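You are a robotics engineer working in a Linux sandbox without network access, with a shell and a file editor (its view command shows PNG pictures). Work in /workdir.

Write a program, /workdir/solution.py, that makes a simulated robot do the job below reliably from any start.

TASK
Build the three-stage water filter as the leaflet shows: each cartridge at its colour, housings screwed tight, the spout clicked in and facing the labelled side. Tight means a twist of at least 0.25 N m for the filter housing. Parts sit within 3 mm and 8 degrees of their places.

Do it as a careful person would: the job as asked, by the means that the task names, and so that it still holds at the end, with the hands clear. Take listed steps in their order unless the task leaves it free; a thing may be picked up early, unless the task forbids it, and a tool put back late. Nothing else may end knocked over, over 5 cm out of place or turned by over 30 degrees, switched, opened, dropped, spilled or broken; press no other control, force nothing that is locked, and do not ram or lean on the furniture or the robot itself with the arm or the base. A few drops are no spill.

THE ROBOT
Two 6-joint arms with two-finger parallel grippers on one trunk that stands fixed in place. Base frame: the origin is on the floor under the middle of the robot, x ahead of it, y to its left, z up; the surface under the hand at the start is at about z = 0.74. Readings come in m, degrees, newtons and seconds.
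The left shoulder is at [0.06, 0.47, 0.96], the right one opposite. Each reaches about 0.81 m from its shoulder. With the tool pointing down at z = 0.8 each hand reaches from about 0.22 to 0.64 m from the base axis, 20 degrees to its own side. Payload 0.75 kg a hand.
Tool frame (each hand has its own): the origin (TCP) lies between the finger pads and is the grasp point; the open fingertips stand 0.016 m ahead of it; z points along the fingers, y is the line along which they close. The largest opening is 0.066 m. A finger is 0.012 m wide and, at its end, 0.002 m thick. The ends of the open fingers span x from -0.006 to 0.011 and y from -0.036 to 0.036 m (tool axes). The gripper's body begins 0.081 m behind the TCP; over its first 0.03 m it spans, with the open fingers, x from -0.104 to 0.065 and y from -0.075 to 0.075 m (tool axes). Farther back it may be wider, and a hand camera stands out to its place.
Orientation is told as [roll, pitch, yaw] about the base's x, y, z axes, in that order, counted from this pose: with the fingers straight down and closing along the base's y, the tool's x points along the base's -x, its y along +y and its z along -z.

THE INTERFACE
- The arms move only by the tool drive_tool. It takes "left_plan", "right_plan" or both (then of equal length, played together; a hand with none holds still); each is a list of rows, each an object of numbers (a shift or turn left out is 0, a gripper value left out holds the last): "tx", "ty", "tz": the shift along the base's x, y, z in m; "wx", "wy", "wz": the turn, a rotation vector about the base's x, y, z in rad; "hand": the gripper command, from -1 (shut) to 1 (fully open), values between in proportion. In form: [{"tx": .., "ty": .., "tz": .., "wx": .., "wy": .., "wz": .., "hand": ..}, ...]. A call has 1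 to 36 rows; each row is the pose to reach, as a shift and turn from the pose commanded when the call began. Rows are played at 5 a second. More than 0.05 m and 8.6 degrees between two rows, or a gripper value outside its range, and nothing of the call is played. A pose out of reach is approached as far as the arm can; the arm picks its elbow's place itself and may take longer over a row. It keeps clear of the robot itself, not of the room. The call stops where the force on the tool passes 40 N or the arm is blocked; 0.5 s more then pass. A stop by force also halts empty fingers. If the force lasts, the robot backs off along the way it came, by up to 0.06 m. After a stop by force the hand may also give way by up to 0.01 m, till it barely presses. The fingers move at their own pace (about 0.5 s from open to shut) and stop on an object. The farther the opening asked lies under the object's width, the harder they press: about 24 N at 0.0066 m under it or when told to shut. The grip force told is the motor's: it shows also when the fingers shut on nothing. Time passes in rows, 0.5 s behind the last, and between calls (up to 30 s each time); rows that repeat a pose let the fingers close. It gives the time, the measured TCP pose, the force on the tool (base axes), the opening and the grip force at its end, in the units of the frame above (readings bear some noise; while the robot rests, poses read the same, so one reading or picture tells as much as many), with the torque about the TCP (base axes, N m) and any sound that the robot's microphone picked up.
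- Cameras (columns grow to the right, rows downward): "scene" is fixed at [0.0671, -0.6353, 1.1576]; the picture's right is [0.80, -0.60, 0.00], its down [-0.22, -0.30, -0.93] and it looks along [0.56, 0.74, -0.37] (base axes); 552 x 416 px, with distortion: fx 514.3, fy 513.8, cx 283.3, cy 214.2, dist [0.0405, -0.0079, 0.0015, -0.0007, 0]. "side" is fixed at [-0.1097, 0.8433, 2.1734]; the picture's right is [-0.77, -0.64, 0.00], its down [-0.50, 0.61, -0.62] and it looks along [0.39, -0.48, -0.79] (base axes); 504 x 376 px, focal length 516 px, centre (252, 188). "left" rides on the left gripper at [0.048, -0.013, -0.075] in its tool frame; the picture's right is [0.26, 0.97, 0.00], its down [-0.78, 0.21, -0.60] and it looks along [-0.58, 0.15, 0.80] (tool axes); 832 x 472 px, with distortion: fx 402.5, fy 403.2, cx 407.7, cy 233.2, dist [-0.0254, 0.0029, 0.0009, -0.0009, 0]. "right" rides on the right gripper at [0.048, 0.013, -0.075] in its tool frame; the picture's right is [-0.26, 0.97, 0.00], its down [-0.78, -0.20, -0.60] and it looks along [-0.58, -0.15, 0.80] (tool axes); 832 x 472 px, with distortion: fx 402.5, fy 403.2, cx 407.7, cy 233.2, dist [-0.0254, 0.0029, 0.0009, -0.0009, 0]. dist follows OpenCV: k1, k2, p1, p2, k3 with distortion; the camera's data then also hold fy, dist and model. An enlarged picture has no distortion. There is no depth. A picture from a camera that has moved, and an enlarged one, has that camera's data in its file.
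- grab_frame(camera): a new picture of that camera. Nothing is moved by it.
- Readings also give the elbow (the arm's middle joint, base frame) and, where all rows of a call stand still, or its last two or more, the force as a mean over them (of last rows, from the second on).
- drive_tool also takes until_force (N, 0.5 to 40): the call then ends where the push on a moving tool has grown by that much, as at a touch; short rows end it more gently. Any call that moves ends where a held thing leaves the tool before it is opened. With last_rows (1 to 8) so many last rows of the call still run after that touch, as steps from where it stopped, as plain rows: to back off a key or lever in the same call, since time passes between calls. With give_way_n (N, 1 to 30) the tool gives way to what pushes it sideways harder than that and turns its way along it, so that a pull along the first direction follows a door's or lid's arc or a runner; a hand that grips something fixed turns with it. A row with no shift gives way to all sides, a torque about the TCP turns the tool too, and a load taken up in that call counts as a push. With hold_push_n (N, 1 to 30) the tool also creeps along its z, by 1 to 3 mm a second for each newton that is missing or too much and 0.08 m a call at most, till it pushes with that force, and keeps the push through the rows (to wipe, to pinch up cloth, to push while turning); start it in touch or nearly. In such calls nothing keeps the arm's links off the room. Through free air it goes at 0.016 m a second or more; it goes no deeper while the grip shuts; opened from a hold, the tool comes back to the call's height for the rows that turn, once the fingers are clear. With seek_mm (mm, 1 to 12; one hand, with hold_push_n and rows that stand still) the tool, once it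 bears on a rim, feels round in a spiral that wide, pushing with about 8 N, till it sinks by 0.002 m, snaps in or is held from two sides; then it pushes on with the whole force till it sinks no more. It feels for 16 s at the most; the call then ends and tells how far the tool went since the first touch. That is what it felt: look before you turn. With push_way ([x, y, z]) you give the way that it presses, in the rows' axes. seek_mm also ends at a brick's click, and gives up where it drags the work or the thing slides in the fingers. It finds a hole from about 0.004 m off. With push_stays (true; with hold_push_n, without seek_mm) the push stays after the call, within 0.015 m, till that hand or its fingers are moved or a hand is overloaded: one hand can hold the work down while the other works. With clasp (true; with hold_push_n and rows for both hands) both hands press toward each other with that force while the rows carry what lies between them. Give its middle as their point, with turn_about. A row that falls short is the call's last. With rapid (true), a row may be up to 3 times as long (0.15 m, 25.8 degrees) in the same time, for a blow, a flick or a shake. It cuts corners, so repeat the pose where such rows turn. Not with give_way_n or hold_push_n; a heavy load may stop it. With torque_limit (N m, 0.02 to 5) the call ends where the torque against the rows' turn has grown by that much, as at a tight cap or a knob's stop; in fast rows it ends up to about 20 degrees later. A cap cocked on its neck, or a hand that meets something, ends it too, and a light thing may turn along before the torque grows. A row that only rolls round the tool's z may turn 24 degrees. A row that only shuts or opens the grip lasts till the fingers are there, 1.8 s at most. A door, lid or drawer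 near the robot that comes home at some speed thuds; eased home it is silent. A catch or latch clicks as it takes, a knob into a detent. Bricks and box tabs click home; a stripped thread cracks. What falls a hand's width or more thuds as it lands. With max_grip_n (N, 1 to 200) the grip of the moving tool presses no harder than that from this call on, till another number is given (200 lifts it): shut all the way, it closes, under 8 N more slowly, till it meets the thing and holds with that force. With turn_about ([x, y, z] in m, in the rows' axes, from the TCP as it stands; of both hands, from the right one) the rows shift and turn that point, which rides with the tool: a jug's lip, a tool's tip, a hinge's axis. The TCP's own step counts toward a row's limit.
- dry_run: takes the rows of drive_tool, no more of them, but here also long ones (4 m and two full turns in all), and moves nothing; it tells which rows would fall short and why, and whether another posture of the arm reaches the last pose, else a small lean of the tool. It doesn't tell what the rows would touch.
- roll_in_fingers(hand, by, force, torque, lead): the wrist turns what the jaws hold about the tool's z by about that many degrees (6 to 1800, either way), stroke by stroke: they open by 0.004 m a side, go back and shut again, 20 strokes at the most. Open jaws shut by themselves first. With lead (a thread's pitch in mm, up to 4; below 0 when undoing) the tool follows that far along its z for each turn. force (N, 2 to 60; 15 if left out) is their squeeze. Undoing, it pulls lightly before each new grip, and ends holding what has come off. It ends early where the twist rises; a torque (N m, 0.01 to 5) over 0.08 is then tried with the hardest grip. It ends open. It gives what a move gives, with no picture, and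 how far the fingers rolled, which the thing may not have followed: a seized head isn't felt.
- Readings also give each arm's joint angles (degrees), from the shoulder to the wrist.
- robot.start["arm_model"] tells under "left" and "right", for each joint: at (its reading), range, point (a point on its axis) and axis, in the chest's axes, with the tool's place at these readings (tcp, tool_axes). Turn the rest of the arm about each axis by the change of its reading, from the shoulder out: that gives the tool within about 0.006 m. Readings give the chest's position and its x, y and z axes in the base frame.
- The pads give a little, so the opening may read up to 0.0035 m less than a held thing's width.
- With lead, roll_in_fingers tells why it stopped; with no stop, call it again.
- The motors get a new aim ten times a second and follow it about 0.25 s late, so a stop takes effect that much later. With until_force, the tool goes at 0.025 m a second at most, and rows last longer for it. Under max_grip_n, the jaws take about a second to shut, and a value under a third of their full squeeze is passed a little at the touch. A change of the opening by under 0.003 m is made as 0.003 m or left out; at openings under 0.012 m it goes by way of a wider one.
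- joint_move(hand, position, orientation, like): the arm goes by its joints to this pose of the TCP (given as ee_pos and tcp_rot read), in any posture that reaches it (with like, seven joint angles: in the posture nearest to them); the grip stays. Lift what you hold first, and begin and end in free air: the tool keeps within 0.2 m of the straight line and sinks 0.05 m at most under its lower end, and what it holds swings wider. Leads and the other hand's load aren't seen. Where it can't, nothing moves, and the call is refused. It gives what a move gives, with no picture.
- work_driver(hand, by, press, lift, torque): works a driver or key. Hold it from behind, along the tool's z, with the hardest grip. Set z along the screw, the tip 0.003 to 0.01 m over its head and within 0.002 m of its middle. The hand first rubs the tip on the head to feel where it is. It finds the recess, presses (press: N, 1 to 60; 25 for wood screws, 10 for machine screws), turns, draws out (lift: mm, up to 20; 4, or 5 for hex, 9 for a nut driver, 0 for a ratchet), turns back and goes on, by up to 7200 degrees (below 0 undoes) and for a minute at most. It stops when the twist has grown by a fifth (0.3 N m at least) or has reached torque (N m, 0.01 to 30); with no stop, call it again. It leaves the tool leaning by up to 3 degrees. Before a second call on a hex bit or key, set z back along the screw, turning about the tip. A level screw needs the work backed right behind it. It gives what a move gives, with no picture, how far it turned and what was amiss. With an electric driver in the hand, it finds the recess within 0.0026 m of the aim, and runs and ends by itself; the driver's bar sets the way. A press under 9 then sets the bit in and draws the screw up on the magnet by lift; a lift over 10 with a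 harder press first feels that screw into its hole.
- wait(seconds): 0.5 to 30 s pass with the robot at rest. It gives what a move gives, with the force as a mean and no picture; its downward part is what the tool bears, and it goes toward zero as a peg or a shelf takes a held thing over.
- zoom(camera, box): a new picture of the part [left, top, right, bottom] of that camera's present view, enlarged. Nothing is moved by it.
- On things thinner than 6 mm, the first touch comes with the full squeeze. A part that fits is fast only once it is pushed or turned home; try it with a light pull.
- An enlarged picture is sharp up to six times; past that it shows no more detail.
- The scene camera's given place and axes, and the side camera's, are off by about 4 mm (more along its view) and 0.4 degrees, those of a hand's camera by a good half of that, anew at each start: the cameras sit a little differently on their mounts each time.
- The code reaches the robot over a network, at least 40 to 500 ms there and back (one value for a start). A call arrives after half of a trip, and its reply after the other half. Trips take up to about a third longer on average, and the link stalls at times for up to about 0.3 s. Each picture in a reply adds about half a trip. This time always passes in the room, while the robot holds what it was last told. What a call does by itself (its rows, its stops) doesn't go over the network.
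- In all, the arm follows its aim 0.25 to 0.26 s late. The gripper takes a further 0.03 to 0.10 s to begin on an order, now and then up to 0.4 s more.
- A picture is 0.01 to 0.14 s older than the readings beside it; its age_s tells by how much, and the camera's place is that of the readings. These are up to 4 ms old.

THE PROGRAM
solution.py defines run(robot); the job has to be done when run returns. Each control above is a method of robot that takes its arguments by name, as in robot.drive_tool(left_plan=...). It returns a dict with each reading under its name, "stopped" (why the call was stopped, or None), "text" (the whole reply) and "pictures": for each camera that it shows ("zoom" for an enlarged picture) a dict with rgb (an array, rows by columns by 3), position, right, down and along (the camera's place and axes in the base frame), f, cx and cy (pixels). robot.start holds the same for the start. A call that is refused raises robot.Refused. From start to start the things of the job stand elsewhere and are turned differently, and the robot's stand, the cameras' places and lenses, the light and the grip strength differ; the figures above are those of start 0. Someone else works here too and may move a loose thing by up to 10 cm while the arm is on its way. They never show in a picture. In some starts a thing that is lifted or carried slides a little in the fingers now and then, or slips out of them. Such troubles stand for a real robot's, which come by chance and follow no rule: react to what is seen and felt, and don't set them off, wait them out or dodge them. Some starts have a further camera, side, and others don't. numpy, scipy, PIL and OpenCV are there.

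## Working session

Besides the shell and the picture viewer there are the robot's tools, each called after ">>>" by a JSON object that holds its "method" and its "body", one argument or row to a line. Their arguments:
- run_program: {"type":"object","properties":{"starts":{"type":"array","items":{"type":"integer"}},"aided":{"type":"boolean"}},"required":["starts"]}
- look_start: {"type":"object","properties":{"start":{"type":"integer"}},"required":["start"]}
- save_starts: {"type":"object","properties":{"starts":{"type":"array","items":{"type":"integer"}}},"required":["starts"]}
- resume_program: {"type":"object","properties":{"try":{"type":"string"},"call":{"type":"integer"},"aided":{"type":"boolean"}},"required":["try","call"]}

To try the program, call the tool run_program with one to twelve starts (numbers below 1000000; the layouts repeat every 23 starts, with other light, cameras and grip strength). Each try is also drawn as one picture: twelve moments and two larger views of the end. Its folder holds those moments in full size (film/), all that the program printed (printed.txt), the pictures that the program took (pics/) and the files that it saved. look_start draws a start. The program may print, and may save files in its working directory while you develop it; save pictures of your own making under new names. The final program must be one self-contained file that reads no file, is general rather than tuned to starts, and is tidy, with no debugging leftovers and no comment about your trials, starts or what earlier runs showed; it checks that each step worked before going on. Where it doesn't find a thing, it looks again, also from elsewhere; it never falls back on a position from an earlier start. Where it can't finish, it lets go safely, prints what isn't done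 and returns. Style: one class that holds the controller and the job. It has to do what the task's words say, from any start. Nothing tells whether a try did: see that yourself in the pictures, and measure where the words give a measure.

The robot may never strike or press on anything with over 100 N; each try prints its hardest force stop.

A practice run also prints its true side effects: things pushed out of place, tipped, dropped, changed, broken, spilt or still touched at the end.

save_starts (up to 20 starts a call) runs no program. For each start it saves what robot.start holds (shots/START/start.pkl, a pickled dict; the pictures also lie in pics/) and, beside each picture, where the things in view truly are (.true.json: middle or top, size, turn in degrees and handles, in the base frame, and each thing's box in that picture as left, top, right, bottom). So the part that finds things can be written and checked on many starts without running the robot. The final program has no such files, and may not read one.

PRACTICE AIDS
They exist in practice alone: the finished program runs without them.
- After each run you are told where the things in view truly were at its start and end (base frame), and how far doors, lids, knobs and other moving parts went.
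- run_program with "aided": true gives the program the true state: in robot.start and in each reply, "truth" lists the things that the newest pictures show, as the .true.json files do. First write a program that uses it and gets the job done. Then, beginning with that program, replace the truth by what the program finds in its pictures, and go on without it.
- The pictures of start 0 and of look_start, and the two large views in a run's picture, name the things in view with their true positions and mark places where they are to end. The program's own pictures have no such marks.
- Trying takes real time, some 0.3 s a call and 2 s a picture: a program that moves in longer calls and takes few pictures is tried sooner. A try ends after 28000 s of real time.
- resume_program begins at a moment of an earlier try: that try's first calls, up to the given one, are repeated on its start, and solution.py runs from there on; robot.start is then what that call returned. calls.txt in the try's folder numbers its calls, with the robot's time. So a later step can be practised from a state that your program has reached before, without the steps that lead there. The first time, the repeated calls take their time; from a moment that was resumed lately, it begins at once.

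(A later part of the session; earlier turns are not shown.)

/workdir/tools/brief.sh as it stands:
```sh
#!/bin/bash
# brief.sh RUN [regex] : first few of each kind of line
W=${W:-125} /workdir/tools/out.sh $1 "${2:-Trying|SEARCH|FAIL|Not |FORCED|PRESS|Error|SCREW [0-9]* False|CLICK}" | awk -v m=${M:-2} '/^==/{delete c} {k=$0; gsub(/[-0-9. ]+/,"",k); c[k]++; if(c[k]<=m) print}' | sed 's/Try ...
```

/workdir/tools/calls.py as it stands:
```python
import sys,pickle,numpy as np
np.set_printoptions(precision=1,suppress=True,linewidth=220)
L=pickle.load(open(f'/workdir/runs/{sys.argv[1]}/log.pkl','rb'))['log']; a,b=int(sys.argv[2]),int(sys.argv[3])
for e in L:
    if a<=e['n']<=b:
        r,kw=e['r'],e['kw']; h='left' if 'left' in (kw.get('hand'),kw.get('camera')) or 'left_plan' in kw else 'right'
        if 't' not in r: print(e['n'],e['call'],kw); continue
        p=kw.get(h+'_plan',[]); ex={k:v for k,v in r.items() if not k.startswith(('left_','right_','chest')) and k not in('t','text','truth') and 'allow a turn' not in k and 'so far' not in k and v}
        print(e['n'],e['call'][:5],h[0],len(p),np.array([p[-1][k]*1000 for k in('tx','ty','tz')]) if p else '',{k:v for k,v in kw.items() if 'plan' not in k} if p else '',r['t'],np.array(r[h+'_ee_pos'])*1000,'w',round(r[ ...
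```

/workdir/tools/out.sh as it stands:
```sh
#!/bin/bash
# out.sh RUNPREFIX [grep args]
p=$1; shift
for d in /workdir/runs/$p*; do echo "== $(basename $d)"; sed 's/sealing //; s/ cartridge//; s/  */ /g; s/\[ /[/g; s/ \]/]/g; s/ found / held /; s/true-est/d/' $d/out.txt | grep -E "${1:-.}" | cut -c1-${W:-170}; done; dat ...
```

```bash
cd /workdir && cat src/10_geometry.py | sed -n 1,138p; sed -n 60,107p src/20_arm.py; cat src/30_dots.py src/55_slide.py; cat tools/build.sh
```

```text
"""Builds the three-stage water filter.

The hand cameras calibrate both arms on the holes in the base's necks. The base is slid within reach, and each part
is found by its outline, gripped, measured again in the fingers, put on and checked. Lengths are in metres.
"""
from contextlib import suppress
from itertools import islice
from types import SimpleNamespace as Record

import cv2
import numpy as np
from scipy import ndimage
from scipy.spatial import cKDTree
from scipy.spatial.transform import Rotation

MM, DEG = 0.001, np.pi / 180
X, Y, Z = 0, 1, 2
UP = np.array([0.0, 0.0, 1.0])
TABLE = 0.74
inverse = np.linalg.inv


# Poses are 4 x 4 matrices; most functions also take stacks of them.

def rot(axis, angle):
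    R = np.zeros(np.shape(angle) + (3, 3))
    i, j = (axis + 1) % 3, (axis + 2) % 3
    R[..., axis, axis] = 1
    R[..., i, i] = R[..., j, j] = np.cos(angle)
    R[..., j, i], R[..., i, j] = np.sin(angle), -np.sin(angle)
    return R


def turn(vector):
    return Rotation.from_rotvec(vector).as_matrix()


def xyz(x, y, z):
    return np.stack(np.broadcast_arrays(x, y, z), -1).astype(float)


def pose(axes=np.eye(3), place=(0, 0, 0)):
    T = np.zeros(np.broadcast_shapes(np.shape(axes)[:-2], np.shape(place)[:-1]) + (4, 4))
    T[..., :3, :3], T[..., :3, 3], T[..., 3, 3] = axes, place, 1
    return T


def flat_pose(place):
    """The pose on the table for x, y and yaw."""
    x, y, yaw = np.moveaxis(np.asarray(place), -1, 0)
    return pose(rot(Z, yaw), xyz(x, y, TABLE))


def flat_place(T):
    return np.r_[T[:2, 3], bearing(T[:, X])]


def apply(T, points):
    if np.ndim(points) == 1:
        return T[..., :3, :3] @ points + T[..., :3, 3]
    return points @ np.swapaxes(T[..., :3, :3], -1, -2) + T[..., None, :3, 3]


def moved(T, step):
    """T shifted by the step's first three numbers and turned about its own origin by any further ones."""
    step = np.asarray(step, float)
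    axes = turn(step[..., 3:]) @ T[..., :3, :3] if step.shape[-1] > 3 else T[..., :3, :3]
    return pose(axes, T[..., :3, 3] + step[..., :3])


def gap(A, B):
    """The step that takes pose B to pose A."""
    twist = Rotation.from_matrix(A[..., :3, :3] @ np.swapaxes(B[..., :3, :3], -1, -2)).as_rotvec()
    return np.concatenate([A[..., :3, 3] - B[..., :3, 3], twist], -1)


def norm(v):
    return np.sqrt(dot(v, v))


def dot(a, b):
    return np.einsum("...i,...i", a, b)


def unit(v):
    return v / (norm(v)[..., None] + 1e-12)


def bearing(v):
    return np.arctan2(v[..., 1], v[..., 0])


def tilt(T):
    return np.arccos(np.clip(T[..., Z, Z], -1, 1))


def wrap(angle):
    return (angle + np.pi) % (2 * np.pi) - np.pi


def circle(count):
    angles = np.arange(count) * 2 * np.pi / count
    return xyz(np.cos(angles), np.sin(angles), 0)


def linearised(function, x, step=1e-6):
    values = function(x + step * np.vstack([np.zeros(len(x)), np.eye(len(x))])).reshape(len(x) + 1, -1)
    return values[0], (values[1:] - values[0]).T / step


def damped_step(J, miss, damping):
    return np.linalg.solve(J.T @ J + np.eye(J.shape[1]) * np.square(damping), J.T @ miss)


def filled(path):
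    """The postures, with more of them in between."""
    return np.vstack([path[0]] + [np.linspace(a, b, int(abs(b - a).max() / (2 * DEG)) + 2)[1:]
                                  for a, b in zip(path, path[1:])])


# Solids stand for things in tests of clearance and of lines of sight. They are given in millimetres.

def block(low, high):
    low, high = np.multiply(low, MM), np.multiply(high, MM)
    return Record(frame=pose(place=(low + high) / 2), half=(high - low) / 2, round=False)


def rod(start, end, radius, bore=None):
    start, end = np.multiply(start, MM), np.multiply(end, MM)
    along = end - start
    inner = -radius if bore is None else bore
    return Record(frame=pose(rot(Z, bearing(along)) @ rot(Y, np.arccos(unit(along)[Z])), (start + end) / 2), round=True,
                  half=np.array([(radius - inner) / 2 * MM, (radius + inner) / 2 * MM, norm(along) / 2]))


def placed(solids, T):
    return [Record(frame=T @ solid.frame, half=solid.half, round=solid.round) for solid in solids]


def joints_for(hand, T):
    """The posture for a tool pose; a pose out of reach gives a straight elbow, which is out of range."""
    wrist = T[..., :3, 3] - T[..., :3, Z] * HAND - shoulder(hand)
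    bend = np.arccos(np.clip((dot(wrist, wrist) - UPPER_ARM ** 2 - FOREARM ** 2) / (2 * UPPER_ARM * FOREARM), -1, 1))
    upper = (np.arctan2(norm(wrist[..., :2]), wrist[..., Z])
             - np.arctan2(FOREARM * np.sin(bend), UPPER_ARM + FOREARM * np.cos(bend)))
    M = rot(Y, -upper - bend) @ rot(Z, -bearing(wrist)) @ T[..., :3, :3]
    return np.stack([bearing(wrist), upper - CRANK, bend + CRANK, bearing(M[..., Z]), tilt(M),
                     np.arctan2(M[..., Z, Y], -M[..., Z, X])], -1)


def joint_margin(q):
    return np.minimum(q - JOINT_RANGE[0], JOINT_RANGE[1] - q).min(-1)


def joint_loads(hand, q, force):
    """Torques on the joints from the links' weight and from a force on the tool."""
    T, points, axes = chain(hand, q)
    top, elbow, wrist = np.moveaxis(points, -2, 0)[1:4]
    return sum(dot(axes, np.cross(at[..., None, :] - points, load)) * (np.arange(6) < carriers)
               for load, at, carriers in ((-7.7 * UP, 0.32 * top + 0.68 * elbow, 2),
                                          (-7.3 * UP, 0.4 * elbow + 0.6 * wrist, 3),
                                          (-7.4 * UP, apply(T, [-0.006, 0, -0.115]), 6), (force, T[..., :3, 3], 6)))


def mount(hand, errors):
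    lean = rot(X, errors[..., 9]) @ rot(Y, errors[..., 10])
    return pose(lean, shoulder(hand) + errors[..., 6:9] - lean @ shoulder(hand))


def true_tool(hand, q, errors):
    return mount(hand, errors) @ forward(hand, q + errors[..., :6])


def true_camera(hand, q, errors):
    return true_tool(hand, q, errors) @ moved(CAMERA_MOUNT[hand], errors[..., 11:17])


def finger_balls(opening):
    balls = []
    for z in np.array([14, 9, 2, -7, -18, -31, -46, -64]) * MM:
        low, high, thickness = (np.interp(-z, -FINGER[:, 0], column) for column in FINGER.T[1:])
        radius = thickness / 2
        balls += [[x, side * (opening / 2 + radius), z, radius]
                  for side in (-1, 1) for x in np.linspace(low + 0.8 * radius, high - 0.8 * radius, 3)]
    return np.array(balls)



# Pictures. A view is an undistorted picture with its camera's pose and matrix.

def project(view, points, camera=None):
    local = apply(inverse(view.camera if camera is None else camera), points)
    return local[..., :2] / np.maximum(local[..., 2:], 0.003) * view.focus + view.centre


def on_level(view, pixels, height):
    """Where the pixels' rays meet a level plane, and the depth there."""
    rays = np.c_[(pixels - view.centre) / view.focus, np.ones(len(pixels))] @ view.camera[:3, :3].T
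    depth = (height - view.camera[Z, 3]) / rays[:, Z]
    return view.camera[:3, 3] + rays * depth[:, None], depth


def sample(image, pixels):
    """The image's values at the pixels; zero outside it."""
    rows = pixels.astype(np.float32).reshape(-1, pixels.shape[-2], 2)
    return cv2.remap(image, rows, None, cv2.INTER_LINEAR).reshape(pixels.shape[:-1] + image.shape[2:])


# The base's frame has x along the necks toward the socket and the labels at -y.

NECKS = np.array([-108, -24, 60]) * MM
SOCKET, LABELS = 125 * MM, -39 * MM
DECK, NECK_TOP, SPIGOT_TOP = 29 * MM, 45 * MM, 61 * MM
HOLES = np.vstack([np.vstack([circle(6) * 15 * MM + [x, 0, NECK_TOP], [x, 0, SPIGOT_TOP]]) for x in NECKS])


def dark_dots(view):
    """Small dark blobs on a pale ground, as rows of column, row and radius."""
    grey = view.rgb.mean(2, np.float32)
    sigmas = 1.1 * 1.3 ** np.arange(9)
    blurred = np.array([cv2.GaussianBlur(grey, (0, 0), sigma) for sigma in sigmas])
    response = (blurred[1:] - blurred[:-1]) / (blurred[1:] + 20)
    dots = []
    for k, v, u in zip(*np.nonzero((response == ndimage.maximum_filter(response, 3)) & (response > 0.025))):
        radius = 1.6 * sigmas[k]
        if min(u, v, grey.shape[1] - 1 - u, grey.shape[0] - 1 - v) < radius + 1:
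            continue
        patch = response[k, v - 1:v + 2, u - 1:u + 2]
        mixed = (patch[2, 2] + patch[0, 0] - patch[2, 0] - patch[0, 2]) / 4
        curvature = np.array([[patch[1] @ [1, -2, 1], mixed], [mixed, patch[:, 1] @ [1, -2, 1]]])
        if np.linalg.det(curvature) <= 0.12 * np.trace(curvature) ** 2:
            continue
        ground = sample(view.rgb, [u, v] + circle(16)[:, :2] * (1.45 * radius + 1))
        colour = np.median(ground, 0)
        if blurred[0, v, u] < 0.85 * np.percentile(ground.mean(1), 25) and colour.min() > max(55, 0.7 * colour.max()):
            slope = np.array([patch[1, 2] - patch[1, 0], patch[2, 1] - patch[0, 1]]) / 2
            dots.append([*([u, v] - np.linalg.solve(curvature, slope)), radius])
    return np.array(dots).reshape(-1, 3)


def hexagons(view, dots):
    """Groups of dots that lie like a neck's six holes: middle, first spoke (both complex) and the dots' numbers."""
    places, depth = on_level(view, dots[:, :2], TABLE + NECK_TOP)
    radius = dots[:, 2] * depth / view.focus[0]
    numbers = np.nonzero((depth < 0.6) & (radius > 1 * MM) & (radius < 3.5 * MM))[0]
    z = places[numbers, X] + 1j * places[numbers, Y]
    spokes = circle(6) @ [1, 1j, 0]
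    found = []
    for i, j in cKDTree(places[numbers, :2]).query_pairs(19 * MM):
        for side in (1, 5):
            middle = z[i] + (z[j] - z[i]) * spokes[side]
            spoke = z[i] - middle
            for tolerance in (6 * MM, 4 * MM, 3 * MM):
                distance = abs((middle + spoke * spokes)[:, None] - z)
                near, nearest = distance.min(1) < tolerance, distance.argmin(1)
                if near.sum() < 4 or not 11 * MM < abs(spoke) < 19 * MM:
                    break
                middle, spoke = np.linalg.lstsq(np.c_[np.ones(6), spokes][near], z[nearest[near]], rcond=None)[0]
            else:
                found.append((near.sum() - 300 * distance.min(1)[near].mean(), middle, spoke,
                              np.where(near, numbers[nearest], -1)))
    kept = []
    for _, *hexagon in sorted(found, key=lambda entry: -entry[0]):
        if all(abs(hexagon[0] - other[0]) > 0.04 for other in kept):
            kept.append(hexagon)
    return kept[:5]


def fit_holes(view, camera, dots, holes, seen):
    """Refines the camera's pose in the base's frame from pairs of holes and dots; None if too few pair up."""
    for tolerance in (5, 3, 1.5, 1.2):
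        for _ in range(3):
            miss, J = linearised(lambda x: (project(view, HOLES[holes], moved(camera, x)) - dots[seen]) / 0.2, np.zeros(6))
            information = J.T @ J + np.diag([400] * 3 + [25] * 3)
            camera = moved(camera, -np.linalg.solve(information, J.T @ miss))
        distance, nearest = cKDTree(dots).query(project(view, HOLES, camera))
        holes = np.nonzero(distance < tolerance)[0]
        seen = nearest[holes]
        if len(holes) < 10:
            return None
    spread = inverse(information) + np.diag([0.2 * MM] * 3 + [0.06 * DEG] * 3) ** 2
    return Record(camera=camera, weight=np.linalg.cholesky(inverse(spread)).T, score=len(holes))


def labelled(view, camera):
    """Whether the deck, if the camera is at that pose, is orange at the last neck's label and nowhere else."""
    points = xyz(NECKS[2] + np.arange(-15, 12) * 7 * MM, [[LABELS], [-LABELS]], DECK)
    red, _, blue = np.moveaxis(sample(view.rgb, project(view, points, camera)) + 1.0, -1, 0)
    orange, seen = (blue < 0.68 * red) & (red > 50), shown(view, points, camera)
    away = norm(points - [NECKS[2], LABELS, DECK])
    label, rest = orange[seen & (away < 22 * MM)], orange[seen & (away > 30 * MM)]
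    return label.sum() > max(1, 0.5 * len(label)) and len(rest) > 10 and rest.mean() < 0.12


def sight_base(view):
    """The camera's pose in the base's frame, from the necks' holes and the orange label; None if they aren't seen."""
    dots = dark_dots(view)
    groups, sightings = hexagons(view, dots), []
    for middle, end, way in ((a, b, way) for a in groups for b in groups for way in (1, -1)):
        along = way * (end[0] - middle[0])
        if not 0.065 < abs(along) < 0.105:
            continue
        origin = middle[0] - NECKS[1] * along / abs(along)
        pairs = [(7 * neck + (k + round(np.angle(spoke / along) * 3 / np.pi)) % 6, numbers[k])
                 for neck, (_, spoke, numbers) in ((1, middle), (1 + way, end)) for k in range(6) if numbers[k] >= 0]
        sighting = fit_holes(view, inverse(flat_pose([origin.real, origin.imag, np.angle(along)])) @ view.camera,
                             dots[:, :2], *np.transpose(pairs))
        if sighting and labelled(view, sighting.camera):
            sightings.append(sighting)
    return max(sightings, key=lambda sighting: sighting.score, default=None)


# Sliding the base by a neck.

SLIDE_WAYS, SLIDE_LENGTHS = circle(18), np.arange(1, 11) * 0.01
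PIVOT = 0.11


def overreach(places):
    """By how much a base at those places is too far: each neck has to be under one upright hand and within the reach
    of both leaning ones, and the socket under the right hand. That is easy only with the labels toward the robot."""
    spots = apply(flat_pose(places), xyz(np.r_[NECKS, SOCKET], 0, 0))[..., :2]
    left, right = (norm(spots - shoulder(hand)[:2]) for hand in SIDE)
    turned = np.maximum(abs(wrap(np.asarray(places)[..., 2] + np.pi / 2)) - 45 * DEG, 0)
    return np.concatenate([np.minimum(left, right)[..., :3] - 0.555, np.maximum(left, right)[..., :3] - 0.675,
                           right[..., 3:] - 0.545], -1).max(-1) + 0.08 * turned


def slide_results(places, chart):
    """Where the base ends and how bad that is, by length, neck and way. The chart holds the room all over the table."""
    spread = (1,) * (np.ndim(places) - 1)
    necks, ways = NECKS.reshape(3, 1, *spread, 1), SLIDE_WAYS[:, :2].reshape(-1, *spread, 2)
    path = [np.broadcast_to(places, (3, len(ways), *np.shape(places)))]
    doable = []
    for step in np.diff(SLIDE_LENGTHS, prepend=0):
        lever = necks * rot(Z, path[-1][..., 2])[..., :2, X]
        neck = path[-1][..., :2] + lever + step * ways
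        across = ways @ [[0, -1], [1, 0]]
        yaw = path[-1][..., 2] + step * dot(lever, across) / (PIVOT ** 2 + dot(lever, lever))
        path.append(np.concatenate([neck - necks * rot(Z, yaw)[..., :2, X], yaw[..., None]], -1))
        share = 1 / np.hypot(1, dot(lever, across) / PIVOT)
        doable.append(np.any([(norm(out + lean * across) < 0.61) & (abs(dot(out, across)) * share < 0.42)
                              for out in (neck - shoulder(hand)[:2] for hand in SIDE) for lean in (-0.14, 0, 0.14)], 0))
    discs = np.vstack([xyz(np.arange(-100, 101, 25), 0, 50), xyz([-150, -150, 150, 150], [-50, 50, -50, 50], 0)]) * MM
    cells = np.round((apply(flat_pose(path), discs) + [0, 1, 0]) / 0.004).astype(int).clip(0)
    room = (chart[cells[..., X].clip(0, len(chart) - 1), cells[..., Y]] - discs[:, 2]).min(-1)
    barred = np.cumsum((room[1:] < np.minimum(room[0] - 3 * MM, 0.018)) | ~np.array(doable), 0) > 0
    cost = np.maximum(overreach(path[1:]), -0.02) + 0.4 * np.maximum(0.04 - room[1:], 0)
    return np.array(path[1:]), np.where(barred, np.inf, cost)
#!/bin/bash
# builds dev/prog.py from src; with "final" also solution.py
cd /workdir && cat src/*.py > dev/prog.py && python3 -c "import sys; sys.path.insert(0,'dev'); import prog" && if [ "$1" = final ]; then cp dev/prog.py solution.py; fi
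```

>>> {"method": "run_program", "body": {
  "starts": [70,73,74,75,78,79,80,83,84,85,86,88],
  "aided": true
}}

```text
start 70: the program ran to its end; ended at 1582 s after 635 calls; force stops 0; side effects: none; picture: runs/035_start70/film.png
truly, at the start (base frame, m): filter base middle [0.523, 0.011, 0.77], turned -13.0 degrees; sealing ring middle [0.476, 0.309, 0.753], turned -81.0 degrees; white filter cartridge middle [0.634, 0.431, 0.79], turned -81.0 degrees; sealing ring middle [0.563, 0.323, 0.753], turned -81.0 degrees; black filter cartridge middle [0.461, 0.403, 0.79], turned -81.0 degrees; sealing ring middle [0.65, 0.338, 0.753], turned -81.0 degrees; orange filter cartridge middle [0.548, 0.417, 0.79], turned -81.0 degrees; filter housing middle [0.465, -0.304, 0.772], turned 87.0 degrees; filter housing middle [0.566, -0.239, 0.801], turned -87.0 degrees; filter housing middle [0.654, -0.235, 0.801], turned -87.0 degrees; filter spout middle [0.569, -0.339, 0.818], turned -87.0 degrees
truly, at the end (base frame, m): filter base middle [0.34, -0.005, 0.77], turned -63.0 degrees; sealing ring middle [0.368, -0.059, 0.771], turned 36.0 degrees; white filter cartridge middle [0.291, 0.09, 0.831], turned -136.0 degrees; sealing ring middle [0.329, 0.017, 0.771], turned -124.0 degrees; black filter cartridge middle [0.33, 0.017, 0.831], turned -127.0 degrees; sealing ring middle [0.29, 0.09, 0.771], turned -120.0 degrees; orange filter cartridge middle [0.368, -0.058, 0.831], turned -173.0 degrees; filter housing middle [0.368, -0.058, 0.831], turned -40.0 degrees; filter housing middle [0.291, 0.091, 0.831], turned -9.0 degrees; filter housing middle [0.329, 0.016, 0.831], turned -22.0 degrees; filter spout middle [0.372, -0.129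, 0.846], turned -64.0 degrees; cartridge tray middle [0.556, 0.368, 0.747], turned -81.0 degrees; housing tray middle [0.568, -0.284, 0.751], turned -87.0 degrees

start 73: the program ran to its end; ended at 1564 s after 633 calls; force stops 0; side effects: none; picture: runs/035_start73/film.png
truly, at the start (base frame, m): filter base middle [0.482, -0.002, 0.77], turned -146.0 degrees; sealing ring middle [0.488, 0.333, 0.753], turned -88.0 degrees; white filter cartridge middle [0.661, 0.435, 0.79], turned -88.0 degrees; sealing ring middle [0.576, 0.337, 0.753], turned -88.0 degrees; black filter cartridge middle [0.485, 0.428, 0.79], turned -88.0 degrees; sealing ring middle [0.664, 0.34, 0.753], turned -88.0 degrees; orange filter cartridge middle [0.573, 0.431, 0.79], turned -88.0 degrees; filter housing middle [0.467, -0.213, 0.801], turned -87.0 degrees; filter housing middle [0.555, -0.209, 0.801], turned -87.0 degrees; filter housing middle [0.643, -0.204, 0.801], turned -87.0 degrees; filter spout middle [0.559, -0.309, 0.818], turned -87.0 degrees; cartridge tray middle [0.575, 0.382, 0.747], turned -88.0 degrees; housing tray middle [0.558, -0.254, 0.751], turned -87.0 degrees
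truly, at the end (base frame, m): filter base middle [0.302, 0.017, 0.77], turned -111.0 degrees; sealing ring middle [0.28, -0.038, 0.771], turned -121.0 degrees; white filter cartridge middle [0.341, 0.118, 0.831], turned -176.0 degrees; sealing ring middle [0.31, 0.04, 0.771], turned -134.0 degrees; black filter cartridge middle [0.311, 0.039, 0.831], turned -146.0 degrees; sealing ring middle [0.34, 0.119, 0.771], turned -127.0 degrees; orange filter cartridge middle [0.281, -0.039, 0.831], turned -147.0 degrees; filter housing middle [0.341, 0.118, 0.831], turned -35.0 degrees; filter housing middle [0.311, 0.04, 0.831], turned -34.0 degrees; filter housing middle [0.281, -0.039, 0.831], turned -50.0 degrees; filter spout middle [0.23, -0.09, 0.846], turned -110.0 degrees; cartridge tray middle [0.575, 0.381, 0.747], turned -88.0 degrees; housing tray middle [0.557, -0.254, 0.751], turned -87.0 degrees

start 74: the program ran to its end; ended at 1819 s after 653 calls; force stops 0; side effects: none; picture: runs/035_start74/film.png
truly, at the start (base frame, m): filter base middle [0.484, -0.076, 0.77], turned 11.0 degrees; sealing ring middle [0.46, 0.239, 0.753], turned -93.0 degrees; white filter cartridge middle [0.64, 0.325, 0.79], turned -93.0 degrees; sealing ring middle [0.548, 0.234, 0.753], turned -93.0 degrees; black filter cartridge middle [0.465, 0.333, 0.79], turned -93.0 degrees; sealing ring middle [0.636, 0.23, 0.753], turned -93.0 degrees; orange filter cartridge middle [0.553, 0.329, 0.79], turned -93.0 degrees; filter housing middle [0.399, -0.311, 0.768], turned 97.0 degrees; filter housing middle [0.58, -0.317, 0.801], turned -91.0 degrees; filter housing middle [0.668, -0.319, 0.801], turned -91.0 degrees; filter spout middle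 [0.577, -0.417, 0.818], turned -91.0 degrees; cartridge tray middle [0.55, 0.279, 0.747], turned -93.0 degrees
truly, at the end (base frame, m): filter base middle [0.368, -0.048, 0.77], turned -47.0 degrees; sealing ring middle [0.41, -0.093, 0.771], turned 145.0 degrees; white filter cartridge middle [0.295, 0.031, 0.831], turned -126.0 degrees; sealing ring middle [0.352, -0.03, 0.771], turned -128.0 degrees; black filter cartridge middle [0.352, -0.03, 0.831], turned -123.0 degrees; sealing ring middle [0.295, 0.032, 0.771], turned -128.0 degrees; orange filter cartridge middle [0.409, -0.091, 0.831], turned -59.0 degrees; filter housing middle [0.409, -0.092, 0.831], turned -93.0 degrees; filter housing middle [0.295, 0.031, 0.831], turned -4.0 degrees; filter housing middle [0.352, -0.031, 0.831], turned -3.0 degrees; filter spout middle [0.432, -0.159, 0.846], turned -48.0 degrees; housing tray middle [0.579, -0.362, 0.751], turned -91.0 degrees; cartridge tray middle [0.55, 0.279, 0.747], turned -93.0 degrees

start 75: the program ran to its end; ended at 1791 s after 644 calls; force stops 0; side effects: none; picture: runs/035_start75/film.png
truly, at the start (base frame, m): filter base middle [0.522, 0.082, 0.77], turned -9.0 degrees; sealing ring middle [0.467, 0.291, 0.753], turned -94.0 degrees; white filter cartridge middle [0.65, 0.373, 0.79], turned -94.0 degrees; sealing ring middle [0.555, 0.285, 0.753], turned -94.0 degrees; black filter cartridge middle [0.474, 0.386, 0.79], turned -94.0 degrees; sealing ring middle [0.643, 0.278, 0.753], turned -94.0 degrees; orange filter cartridge middle [0.562, 0.379, 0.79], turned -94.0 degrees; filter housing middle [0.471, -0.286, 0.772], turned 84.0 degrees; filter housing middle [0.573, -0.222, 0.801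], turned -96.0 degrees; filter housing middle [0.661, -0.232, 0.801], turned -96.0 degrees; filter spout middle [0.561, -0.321, 0.818], turned -96.0 degrees
truly, at the end (base frame, m): filter base middle [0.324, 0.025, 0.77], turned -53.0 degrees; sealing ring middle [0.36, -0.023, 0.771], turned 110.0 degrees; white filter cartridge middle [0.259, 0.111, 0.831], turned 168.0 degrees; sealing ring middle [0.308, 0.044, 0.771], turned -132.0 degrees; black filter cartridge middle [0.31, 0.044, 0.831], turned -121.0 degrees; sealing ring middle [0.258, 0.112, 0.771], turned -139.0 degrees; orange filter cartridge middle [0.361, -0.023, 0.831], turned -127.0 degrees; filter housing middle [0.36, -0.023, 0.831], turned -59.0 degrees; filter housing middle [0.259, 0.111, 0.831], turned -38.0 degrees; filter housing middle [0.309, 0.044, 0.831], turned -22.0 degrees; filter spout middle [0.375, -0.09, 0.846], turned -57.0 degrees; cartridge tray middle [0.558, 0.33, 0.747], turned -94.0 degrees; housing tray middle [0.568, -0.267, 0.751], turned -96.0 degrees

start 78: the program ran to its end; ended at 3421 s after 1105 calls; force stops 0; side effects: none; picture: runs/035_start78/film.png
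truly, at the start (base frame, m): filter base middle [0.53, -0.05, 0.77], turned 63.0 degrees; sealing ring middle [0.464, 0.248, 0.753], turned -96.0 degrees; white filter cartridge middle [0.649, 0.322, 0.79], turned -96.0 degrees; sealing ring middle [0.551, 0.238, 0.753], turned -96.0 degrees; black filter cartridge middle [0.474, 0.342, 0.79], turned -96.0 degrees; sealing ring middle [0.639, 0.228, 0.753], turned -96.0 degrees; orange filter cartridge middle [0.562, 0.332, 0.79], turned -96.0 degrees; filter housing middle [0.451, -0.342, 0.772], turned 90.0 degrees; filter housing middle [0.553, -0.296, 0.801], turned -95.0 degrees; filter housing middle [0.641, -0.303, 0.801], turned -95.0 degrees; filter spout middle [0.543, -0.395, 0.818], turned -95.0 degrees; cartridge tray middle [0.556, 0.283, 0.747], turned -96.0 degrees
truly, at the end (base frame, m): filter base middle [0.36, -0.025, 0.77], turned -44.0 degrees; sealing ring middle [0.402, -0.067, 0.771], turned 169.0 degrees; white filter cartridge middle [0.281, 0.05, 0.831], turned 180.0 degrees; sealing ring middle [0.342, -0.008, 0.771], turned -132.0 degrees; black filter cartridge middle [0.342, -0.007, 0.831], turned 140.0 degrees; sealing ring middle [0.281, 0.05, 0.771], turned -144.0 degrees; orange filter cartridge middle [0.403, -0.066, 0.831], turned -64.0 degrees; filter housing middle [0.403, -0.066, 0.831], turned 157.0 degrees; filter housing middle [0.281, 0.05, 0.831], turned -85.0 degrees; filter housing middle [0.342, -0.008, 0.831], turned -33.0 degrees; filter spout middle [0.431, -0.132, 0.846], turned -42.0 degrees; housing tray middle [0.549, -0.341, 0.751], turned -95.0 degrees; cartridge tray middle [0.555, 0.283, 0.747], turned -96.0 degrees

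start 79: the program ran to its end; ended at 1561 s after 635 calls; force stops 0; side effects: none; picture: runs/035_start79/film.png
truly, at the start (base frame, m): filter base middle [0.522, -0.043, 0.77], turned -112.0 degrees; sealing ring middle [0.465, 0.222, 0.753], turned -87.0 degrees; white filter cartridge middle [0.635, 0.327, 0.79], turned -87.0 degrees; sealing ring middle [0.553, 0.227, 0.753], turned -87.0 degrees; black filter cartridge middle [0.46, 0.317, 0.79], turned -87.0 degrees; sealing ring middle [0.641, 0.232, 0.753], turned -87.0 degrees; orange filter cartridge middle [0.547, 0.322, 0.79], turned -87.0 degrees; filter housing middle [0.397, -0.309, 0.768], turned -101.0 degrees; filter housing middle [0.577, -0.292, 0.801], turned -88.0 degrees; filter housing middle [0.665, -0.289, 0.801], turned -88.0 degrees; filter spout middle [0.579, -0.392, 0.818], turned -88.0 degrees; housing tray middle [0.578, -0.337, 0.751], turned -88.0 degrees
truly, at the end (base frame, m): filter base middle [0.338, -0.033, 0.77], turned -103.0 degrees; sealing ring middle [0.325, -0.091, 0.771], turned 52.0 degrees; white filter cartridge middle [0.363, 0.072, 0.831], turned -140.0 degrees; sealing ring middle [0.344, -0.01, 0.771], turned -125.0 degrees; black filter cartridge middle [0.343, -0.009, 0.831], turned 119.0 degrees; sealing ring middle [0.363, 0.072, 0.771], turned -111.0 degrees; orange filter cartridge middle [0.325, -0.091, 0.831], turned 179.0 degrees; filter housing middle [0.324, -0.091, 0.831], turned -50.0 degrees; filter housing middle [0.363, 0.072, 0.831], turned 13.0 degrees; filter housing middle [0.344, -0.01, 0.831], turned -48.0 degrees; filter spout middle [0.281, -0.148, 0.846], turned -102.0 degrees; housing tray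 middle [0.578, -0.337, 0.751], turned -88.0 degrees; cartridge tray middle [0.55, 0.272, 0.747], turned -87.0 degrees

start 80: the program ran to its end; ended at 1648 s after 618 calls; force stops 1, the hardest at 51 N; side effects: none; picture: runs/035_start80/film.png
truly, at the start (base frame, m): filter base middle [0.52, 0.038, 0.77], turned -41.0 degrees; sealing ring middle [0.471, 0.321, 0.753], turned -81.0 degrees; white filter cartridge middle [0.63, 0.443, 0.79], turned -81.0 degrees; sealing ring middle [0.558, 0.335, 0.753], turned -81.0 degrees; black filter cartridge middle [0.456, 0.415, 0.79], turned -81.0 degrees; sealing ring middle [0.645, 0.349, 0.753], turned -81.0 degrees; orange filter cartridge middle [0.543, 0.429, 0.79], turned -81.0 degrees; filter housing middle [0.447, -0.252, 0.772], turned -93.0 degrees; filter housing middle [0.551, -0.206, 0.801], turned -91.0 degrees; filter housing middle [0.639, -0.207, 0.801], turned -91.0 degrees; filter spout middle [0.549, -0.306, 0.818], turned -91.0 degrees; cartridge tray middle [0.551, 0.38, 0.747], turned -81.0 degrees
truly, at the end (base frame, m): filter base middle [0.31, 0.028, 0.77], turned -74.0 degrees; sealing ring middle [0.326, -0.03, 0.771], turned -90.0 degrees; white filter cartridge middle [0.28, 0.131, 0.831], turned -142.0 degrees; sealing ring middle [0.303, 0.051, 0.771], turned -131.0 degrees; black filter cartridge middle [0.304, 0.051, 0.831], turned -93.0 degrees; sealing ring middle [0.28, 0.131, 0.771], turned -121.0 degrees; orange filter cartridge middle [0.326, -0.03, 0.831], turned -164.0 degrees; filter housing middle [0.327, -0.03, 0.831], turned -51.0 degrees; filter housing middle [0.28, 0.131, 0.831], turned 2.0 degrees; filter housing middle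 [0.303, 0.051, 0.831], turned -40.0 degrees; filter spout middle [0.317, -0.1, 0.846], turned -75.0 degrees; cartridge tray middle [0.55, 0.38, 0.747], turned -81.0 degrees; housing tray middle [0.551, -0.251, 0.751], turned -91.0 degrees

start 83: the program ran to its end; ended at 1541 s after 627 calls; force stops 0; side effects: none; picture: runs/035_start83/film.png
truly, at the start (base frame, m): filter base middle [0.475, 0.031, 0.77], turned -166.0 degrees; sealing ring middle [0.47, 0.277, 0.753], turned -86.0 degrees; white filter cartridge middle [0.638, 0.385, 0.79], turned -86.0 degrees; sealing ring middle [0.558, 0.284, 0.753], turned -86.0 degrees; black filter cartridge middle [0.463, 0.372, 0.79], turned -86.0 degrees; sealing ring middle [0.646, 0.291, 0.753], turned -86.0 degrees; orange filter cartridge middle [0.551, 0.379, 0.79], turned -86.0 degrees; filter housing middle [0.395, -0.257, 0.768], turned -97.0 degrees; filter housing middle [0.583, -0.226, 0.801], turned -90.0 degrees; filter housing middle [0.671, -0.225, 0.801], turned -90.0 degrees; filter spout middle [0.583, -0.326, 0.818], turned -90.0 degrees; cartridge tray middle [0.555, 0.329, 0.747], turned -86.0 degrees; housing tray middle [0.584, -0.271, 0.751], turned -90.0 degrees
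truly, at the end (base frame, m): filter base middle [0.33, 0.022, 0.77], turned -124.0 degrees; sealing ring middle [0.297, -0.028, 0.771], turned -92.0 degrees; white filter cartridge middle [0.39, 0.112, 0.831], turned -167.0 degrees; sealing ring middle [0.343, 0.042, 0.771], turned -125.0 degrees; black filter cartridge middle [0.343, 0.041, 0.831], turned -170.0 degrees; sealing ring middle [0.389, 0.112, 0.771], turned -113.0 degrees; orange filter cartridge middle [0.297, -0.029, 0.831], turned -141.0 degrees; filter housing middle [0.297, -0.028, 0.831], turned -3.0 degrees; filter housing middle [0.39, 0.112, 0.831], turned -18.0 degrees; filter housing middle [0.343, 0.042, 0.831], turned -50.0 degrees; filter spout middle [0.236, -0.067, 0.846], turned -122.0 degrees; cartridge tray middle [0.554, 0.329, 0.747], turned -86.0 degrees; housing tray middle [0.584, -0.271, 0.751], turned -90.0 degrees

start 84: the program ran to its end; ended at 1632 s after 669 calls; force stops 0; side effects: none; picture: runs/035_start84/film.png
truly, at the start (base frame, m): filter base middle [0.494, -0.004, 0.77], turned 32.0 degrees; sealing ring middle [0.479, 0.228, 0.753], turned -96.0 degrees; white filter cartridge middle [0.664, 0.303, 0.79], turned -96.0 degrees; sealing ring middle [0.566, 0.219, 0.753], turned -96.0 degrees; black filter cartridge middle [0.489, 0.323, 0.79], turned -96.0 degrees; sealing ring middle [0.653, 0.209, 0.753], turned -96.0 degrees; orange filter cartridge middle [0.577, 0.313, 0.79], turned -96.0 degrees; filter housing middle [0.455, -0.382, 0.772], turned 114.0 degrees; filter housing middle [0.542, -0.321, 0.801], turned -82.0 degrees; filter housing middle [0.629, -0.309, 0.801], turned -82.0 degrees; filter spout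 middle [0.554, -0.42, 0.818], turned -82.0 degrees; cartridge tray middle [0.571, 0.263, 0.747], turned -96.0 degrees
truly, at the end (base frame, m): filter base middle [0.35, -0.062, 0.77], turned -43.0 degrees; sealing ring middle [0.393, -0.102, 0.771], turned 167.0 degrees; white filter cartridge middle [0.271, 0.011, 0.831], turned -165.0 degrees; sealing ring middle [0.332, -0.046, 0.771], turned -134.0 degrees; black filter cartridge middle [0.333, -0.046, 0.831], turned -89.0 degrees; sealing ring middle [0.27, 0.012, 0.771], turned -131.0 degrees; orange filter cartridge middle [0.395, -0.103, 0.831], turned -72.0 degrees; filter housing middle [0.394, -0.103, 0.831], turned -137.0 degrees; filter housing middle [0.271, 0.011, 0.831], turned 91.0 degrees; filter housing middle [0.332, -0.046, 0.831], turned 18.0 degrees; filter spout middle [0.423, -0.169, 0.846], turned -41.0 degrees; housing tray middle [0.548, -0.365, 0.751], turned -82.0 degrees; cartridge tray middle [0.571, 0.263, 0.747], turned -96.0 degrees

start 85: the program ran to its end; ended at 2147 s after 735 calls; force stops 1, the hardest at 40 N; side effects: none; picture: runs/035_start85/film.png
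truly, at the start (base frame, m): filter base middle [0.535, 0.096, 0.77], turned 28.0 degrees; sealing ring middle [0.469, 0.343, 0.753], turned -99.0 degrees; white filter cartridge middle [0.657, 0.411, 0.79], turned -99.0 degrees; sealing ring middle [0.556, 0.33, 0.753], turned -99.0 degrees; black filter cartridge middle [0.483, 0.437, 0.79], turned -99.0 degrees; sealing ring middle [0.643, 0.317, 0.753], turned -99.0 degrees; orange filter cartridge middle [0.57, 0.424, 0.79], turned -99.0 degrees; filter housing middle [0.394, -0.198, 0.768], turned -105.0 degrees; filter housing middle [0.578, -0.219, 0.801], turned -87.0 degrees; filter housing middle [0.666, -0.215, 0.801], turned -87.0 degrees; filter spout middle [0.581, -0.319, 0.818], turned -87.0 degrees; cartridge tray middle [0.563, 0.375, 0.747], turned -99.0 degrees; housing tray middle [0.58, -0.264, 0.751], turned -87.0 degrees
truly, at the end (base frame, m): filter base middle [0.303, 0.035, 0.77], turned -87.0 degrees; sealing ring middle [0.306, -0.025, 0.771], turned -160.0 degrees; white filter cartridge middle [0.298, 0.143, 0.831], turned 156.0 degrees; sealing ring middle [0.302, 0.06, 0.771], turned -141.0 degrees; black filter cartridge middle [0.302, 0.059, 0.831], turned -158.0 degrees; sealing ring middle [0.298, 0.143, 0.771], turned -145.0 degrees; orange filter cartridge middle [0.306, -0.025, 0.831], turned -159.0 degrees; filter housing middle [0.306, -0.025, 0.831], turned -77.0 degrees; filter housing middle [0.297, 0.143, 0.831], turned 10.0 degrees; filter housing middle [0.301, 0.059, 0.831], turned -44.0 degrees; filter spout middle [0.28, -0.092, 0.846], turned -85.0 degrees; cartridge tray middle [0.561, 0.375, 0.747], turned -98.0 degrees

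start 86: the program ran to its end; ended at 3942 s after 1225 calls; force stops 4, the hardest at 53 N; side effects: trio housing0 on the floor; picture: runs/035_start86/film.png
truly, at the start (base frame, m): filter base middle [0.505, -0.015, 0.77], turned -34.0 degrees; sealing ring middle [0.468, 0.259, 0.753], turned -99.0 degrees; white filter cartridge middle [0.657, 0.325, 0.79], turned -99.0 degrees; sealing ring middle [0.555, 0.245, 0.753], turned -99.0 degrees; black filter cartridge middle [0.483, 0.353, 0.79], turned -99.0 degrees; sealing ring middle [0.642, 0.231, 0.753], turned -99.0 degrees; orange filter cartridge middle [0.57, 0.339, 0.79], turned -99.0 degrees; filter housing middle [0.424, -0.307, 0.802], turned -9.0 degrees; filter housing middle [0.556, -0.273, 0.801], turned -88.0 degrees; filter housing middle [0.644, -0.269, 0.801], turned -88.0 degrees; filter spout middle [0.559, -0.373, 0.818], turned -88.0 degrees; cartridge tray middle [0.562, 0.289, 0.747], turned -99.0 degrees; housing tray middle [0.558, -0.318, 0.751], turned -88.0 degrees
truly, at the end (base frame, m): filter base middle [0.333, -0.038, 0.77], turned -58.0 degrees; sealing ring middle [0.364, -0.089, 0.771], turned 171.0 degrees; white filter cartridge middle [0.275, 0.054, 0.831], turned -130.0 degrees; sealing ring middle [0.319, -0.017, 0.771], turned -137.0 degrees; black filter cartridge middle [0.32, -0.018, 0.831], turned -143.0 degrees; sealing ring middle [0.276, 0.053, 0.771], turned -138.0 degrees; orange filter cartridge middle [0.364, -0.089, 0.831], turned -79.0 degrees; filter housing middle [1.39, -0.56, 0.028], turned 77.0 degrees; filter housing middle [0.275, 0.054, 0.831], turned 164.0 degrees; filter housing middle [0.32, -0.018, 0.831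], turned 140.0 degrees; filter spout middle [0.302, 0.121, 0.753], turned 46.0 degrees; housing tray middle [0.329, -0.309, 0.751], turned 74.0 degrees; cartridge tray middle [0.56, 0.29, 0.747], turned -99.0 degrees

start 88: the program ran to its end; ended at 1609 s after 640 calls; force stops 1, the hardest at 40 N; side effects: none; picture: runs/035_start88/film.png
truly, at the start (base frame, m): filter base middle [0.53, 0.035, 0.77], turned -5.0 degrees; sealing ring middle [0.527, 0.262, 0.753], turned -83.0 degrees; white filter cartridge middle [0.69, 0.377, 0.79], turned -83.0 degrees; sealing ring middle [0.614, 0.272, 0.753], turned -83.0 degrees; black filter cartridge middle [0.515, 0.356, 0.79], turned -83.0 degrees; sealing ring middle [0.702, 0.283, 0.753], turned -83.0 degrees; orange filter cartridge middle [0.603, 0.367, 0.79], turned -83.0 degrees; filter housing middle [0.496, -0.32, 0.772], turned -109.0 degrees; filter housing middle [0.611, -0.289, 0.801], turned -104.0 degrees; filter housing middle [0.697, -0.31, 0.801], turned -104.0 degrees; filter spout middle [0.586, -0.386, 0.818], turned -104.0 degrees
truly, at the end (base frame, m): filter base middle [0.343, -0.049, 0.77], turned -44.0 degrees; sealing ring middle [0.386, -0.091, 0.771], turned 161.0 degrees; white filter cartridge middle [0.267, 0.027, 0.831], turned -113.0 degrees; sealing ring middle [0.327, -0.032, 0.771], turned -120.0 degrees; black filter cartridge middle [0.326, -0.032, 0.831], turned -142.0 degrees; sealing ring middle [0.266, 0.026, 0.771], turned 102.0 degrees; orange filter cartridge middle [0.387, -0.09, 0.831], turned -68.0 degrees; filter housing middle [0.386, -0.091, 0.831], turned -71.0 degrees; filter housing middle [0.266, 0.027, 0.831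], turned -44.0 degrees; filter housing middle [0.326, -0.032, 0.831], turned -12.0 degrees; filter spout middle [0.412, -0.157, 0.846], turned -45.0 degrees; housing tray middle [0.6, -0.332, 0.751], turned -104.0 degrees; cartridge tray middle [0.609, 0.317, 0.747], turned -83.0 degrees
```

```bash
cd /workdir; for s in 86 78; do M=3 W=135 tools/brief.sh 035_start$s 'Trying|SEARCH|Not |Error|SCREW [0-9]* False|LOWER|BACK|DRAW|HEARD [0-9]* [^s]|built|STOP|HOLD [0-9]* (hou|spo)' | head -48; done; for s in 80 85 88; do M=3 W=135 tools/brief.sh 035_start$s 'Trying|STOP'; done
```

```text
== 035_start86
HOLD 315 housing right lean 19/20 camz -0.3 z72 q [32. 30. 97. -18. 67. 135.] slant 0
 LOWER 331 housing 7 False
! the housing doesn't go on.
 LOWER 370 housing 3 False
! the housing doesn't go on.
! the white doesn't sit right.
HEARD 405 thud
STOP r 420 [342.4 -187.5 192.7] q6 -74 w 0.0 21.5 F [4.3, 1.0, -2.3] tz 0.08 stopped: stopped in row 16 (right hand): the held thing le
! stopped in row 16 (right hand): the held thing left the tool; the commanded pose is now the measured one.
SEARCH 423 housing
HEARD 425 thud, thud
 LOWER 506 white 3 True
HOLD 532 housing right lean 47/70 camz -0.9 z72 q [34. 45. 89. 31. 84. 11.] slant 0
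STOP r 546 [144.2 -70.5 79.8] q6 18 w 66.0 0.1 F [-2.5, -2.3, 2.4] tz 0.18 stopped: stopped in row 7 (right hand): the force on the too
! stopped in row 7 (right hand): the force on the tool passed its limit at 46 N (the readings are from after the stop
HOLD 575 housing right lean 48/70 camz -0.9 z72 q [34. 46. 89. 31. 84. 11.] slant 0
STOP r 580 [137.9 -71.3 83.5] q6 13 w 66.0 0.1 F [-3.8, -2.8, 1.4] tz -0.05 stopped: stopped in row 6 (right hand): the force on the to
! stopped in row 6 (right hand): the force on the tool passed its limit at 53 N (the readings are from after the stop
STOP r 611 [137.4 -69.4 84.2] q6 12 w 66.0 0.0 F [-6.9, -4.4, 1.3] tz -0.02 stopped: stopped in row 6 (right hand): the force on the to
! stopped in row 6 (right hand): the force on the tool passed its limit at 53 N (the readings are from after the stop
STOP r 642 [131.1 -49.2 75.9] q6 12 w 66.0 0.0 F [-6.5, -3.7, 2.1] tz -0.09 stopped: stopped in row 8 (right hand): the force on the to
SEARCH 745 housing
 LOWER 811 housing 5 False
SEARCH 865 housing
! the housing isn't to be seen.
! the housing isn't to be seen.
! the housing isn't to be seen.
Not fitted: housing, spout.
06:53
== 035_start78
! the base isn't where it was.
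! the base isn't where it was.
HOLD 407 housing right lean 20/20 camz -0.3 z72 q [22. 33. 94. -12. 34. 33.] slant 0
HOLD 484 housing right lean 20/20 camz -0.3 z72 q [13. 47. 65. 12. 48. -29.] slant 0
HOLD 561 housing right lean 60/30 camz 0.5 z104 q [-13. 44. 107. 64. 69. -147.] slant 0
HOLD 642 spout right lean 2/0 camz 0.0 z122 q [8. 34. 78. 0. 65. 18.] slant 0
DRAW 654 [0.41 0.47] sag 2.1
! the spout has slipped in the fingers.
SEARCH 682 spout
! the spout isn't to be seen.
SEARCH 760 spout
! the spout isn't to be seen.
SEARCH 838 spout
! the spout isn't to be seen.
HOLD 964 spout right lean 4/90 camz -1.0 z78 q [55. 18. 136. -7. 23. -115.] slant 0
HOLD 987 spout right lean 43/50 camz -0.8 z120 q [19. 40. 108. 40. 64. 31.] slant 0
! the spout doesn't sit right.
DRAW 1054 [0.41 0.46] sag 2.3
The filter is built.
06:53
== 035_start80
STOP l 210 [-130.4 -15.5 61.1] q6 -114 w 13.9 0.1 F [-1.2, 2.3, 2.9] tz 0.01 stopped: stopped in row 1 (left hand): the force on the to
! stopped in row 1 (left hand): the force on the tool passed its limit at 51 N (the readings are from after the stop)
06:53
== 035_start85
STOP l 114 [68.5 -15.6 44.8] q6 133 w 46.0 31.4 F [3.6, -5.4, 1.4] tz -0.04 stopped: stopped in row 14 (left hand): the force on the to
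! the housing doesn't sit right.
06:53
== 035_start88
STOP l 82 [95.5 -80.1 43.9] q6 104 w 46.1 31.9 F [1.6, -3.9, -0.9] tz -0.32 stopped: stopped in row 24 (left hand): the force on the to
! the ring has slipped in the fingers.
06:53
```

```bash
cd /workdir && W=130 tools/out.sh 035_start86 | awk '/HOME 3[01][0-9] white/,/SEARCH 423/' | grep -v -E 'HOME|base OK|orange OK|black OK' | head -30; python tools/calls.py 035_start86 329 339 | cut -c1-150; python tools/calls.py 035_start86 398 421 | grep -v -E 'zoom|grab| l ' | cut -c1-170
```

```text
 rec 315 inspect housing OK v2 e0.69 c0.71 est [276.6 -65.9 62.4] t0.6 d [-0.2 0.5 -0.4] t0.0
HOLD 315 housing right lean 19/20 camz -0.3 z72 q [32. 30. 97. -18. 67. 135.] slant 0
 rec 329 held housing OK v3 e0.50 c0.55 est [-106.3 2.4 213.7] t1.7 d [1.1 -2.7 -2.7] t1.0
 LOWER 331 housing 7 False
Trying again, since the housing doesn't go on.
 rec 358 inspect white OK v2 e0.67 c0.87 est [-107.6 0.2 90.3] t0.4 d [-0.6 0.2 0.7] t0.0
 rec 366 held housing OK v3 e0.69 c0.67 est [-104.1 -0.5 215.7] t10.5 d [-1.1 0.2 0.3] t10.0
 LOWER 370 housing 3 False
Trying again, since the housing doesn't go on.
 rec 395 spot white OK v2 e0.77 c0.87 est [-83.3 5.2 93.6] t32.8 d [0.2 -0.4 0.4] t33.0
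Trying again, since the white doesn't sit right.
HEARD 405 thud
 rec 407 inspect white OK v2 e0.73 c0.87 est [-82.5 4.7 93.3] t32.9 d [-0.6 0.1 0.7] t33.0
 rec 419 inspect white OK v2 e0.74 c0.87 est [-83.1 5.1 93.5] t32.9 d [0. -0.3 0.5] t33.0
STOP r 420 [342.4 -187.5 192.7] q6 -74 w 0.0 21.5 F [4.3, 1.0, -2.3] tz 0.08 stopped: stopped in row 16 (right hand): the held thi
Trying again, since stopped in row 16 (right hand): the held thing left the tool; the commanded pose is now the measured one.
SEARCH 423 housing
329 drive l 22 [-50.5 195.3 -37.5] {} 827.5 [ 306.5  486.2 1020.8] w 66.0 0.0 F [6.9, -0.5, 2.8] [-0.04, 0.01, 0.0] [  0.2 -22.1 119.9  -4.9  80.3  -3
330 drive r 6 [  3.5  -4.  -23. ] {} 831.2 [277.1  51.3 952. ] w 54.3 31.0 F [1.8, 1.5, 5.9] [-0.09, -0.58, -0.01] [ 64.4  32.2  65.7   9.4  65.8 -35.
331 drive r 2 [-1.2 -0.8  0.9] {} 832.3 [276.9  51.  951.9] w 54.3 31.0 F [-0.8, 0.4, 2.8] [0.14, -0.8, 0.09] [ 64.3  32.2  65.7   9.5  65.9 -35.6] 
332 drive r 5 [  0.3   0.7 -13.8] {} 834.0 [276.9  53.  951.6] w 54.3 31.0 F [1.7, 2.6, 13.3] [-0.33, -0.3, 0.02] [ 64.3  31.7  66.8  10.2  64.  -35.6
333 drive r 11 [ 0.7 -0.6 33.1] {} 836.9 [276.   48.5 952.4] w 54.3 31.7 F [0.1, 1.5, -6.8] [0.38, -0.73, 0.03] [ 64.3  31.7  66.5   9.6  65.8 -35.6] 
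334 drive r 11 [ -1.6  -1.6 -33.2] {} 839.8 [276.2  50.9 951.8] w 54.3 31.3 F [-2.7, -6.6, 8.6] [0.17, -0.52, -0.11] [ 64.3  31.   68.1  10.1  63.1 -3
335 drive r 11 [ 0.9  0.5 33. ] {} 842.7 [275.5  45.6 953.4] w 54.6 30.6 F [-2.9, -8.4, -8.5] [0.32, -0.79, 0.1] [ 64.3  31.   67.3   9.3  65.7 -35.4]
336 drive r 11 [ -1.7  -1.6 -33.1] {} 845.5 [275.8  49.8 951.7] w 54.6 31.2 F [-1.7, -3.0, 11.0] [-0.03, -0.5, -0.03] [ 64.2  30.8  68.4  10.3  63.2 -
337 drive r 11 [ 1.3  1.2 33. ] {} 848.4 [277.   45.  953.1] w 54.6 31.2 F [0.2, -1.7, -7.0] [0.1, -0.71, 0.15] [ 64.2  30.9  67.6   9.1  65.3 -35.4] 
338 drive r 11 [ -1.7  -1.5 -33. ] {} 851.3 [275.9  49.5 951.8] w 54.6 31.3 F [-2.4, -3.8, 10.0] [-0.02, -0.44, -0.05] [ 64.2  30.7  68.6  10.3  62.9 
339 drive r 9 [ 1.9  0.9 44.1] {} 853.8 [276.2  43.5 959.9] w 54.6 31.4 F [-0.6, -3.8, -9.1] [0.07, -0.73, 0.13] [ 64.2  30.8  66.4   9.   67.2 -35.4]
420 drive r 29 [  60.1  135.3 -177.3] {} 1106.2 [ 356.4 -428.6  933.6] w 0.0 21.5 F [4.3, 1.0, -2.3] [0.1, -0.1, 0.08] [  7.7  -2.8 118.4   0.4  69.  -73.8] {'stopped': '
421 joint r 0   1107.1 [ 356.3 -428.8  933.7] w 0.0 21.1 F [0.1, 1.2, -0.7] [0.01, -0.09, -0.04] [  7.7  -2.8 118.4   0.4  69.1 -73.7] 
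```

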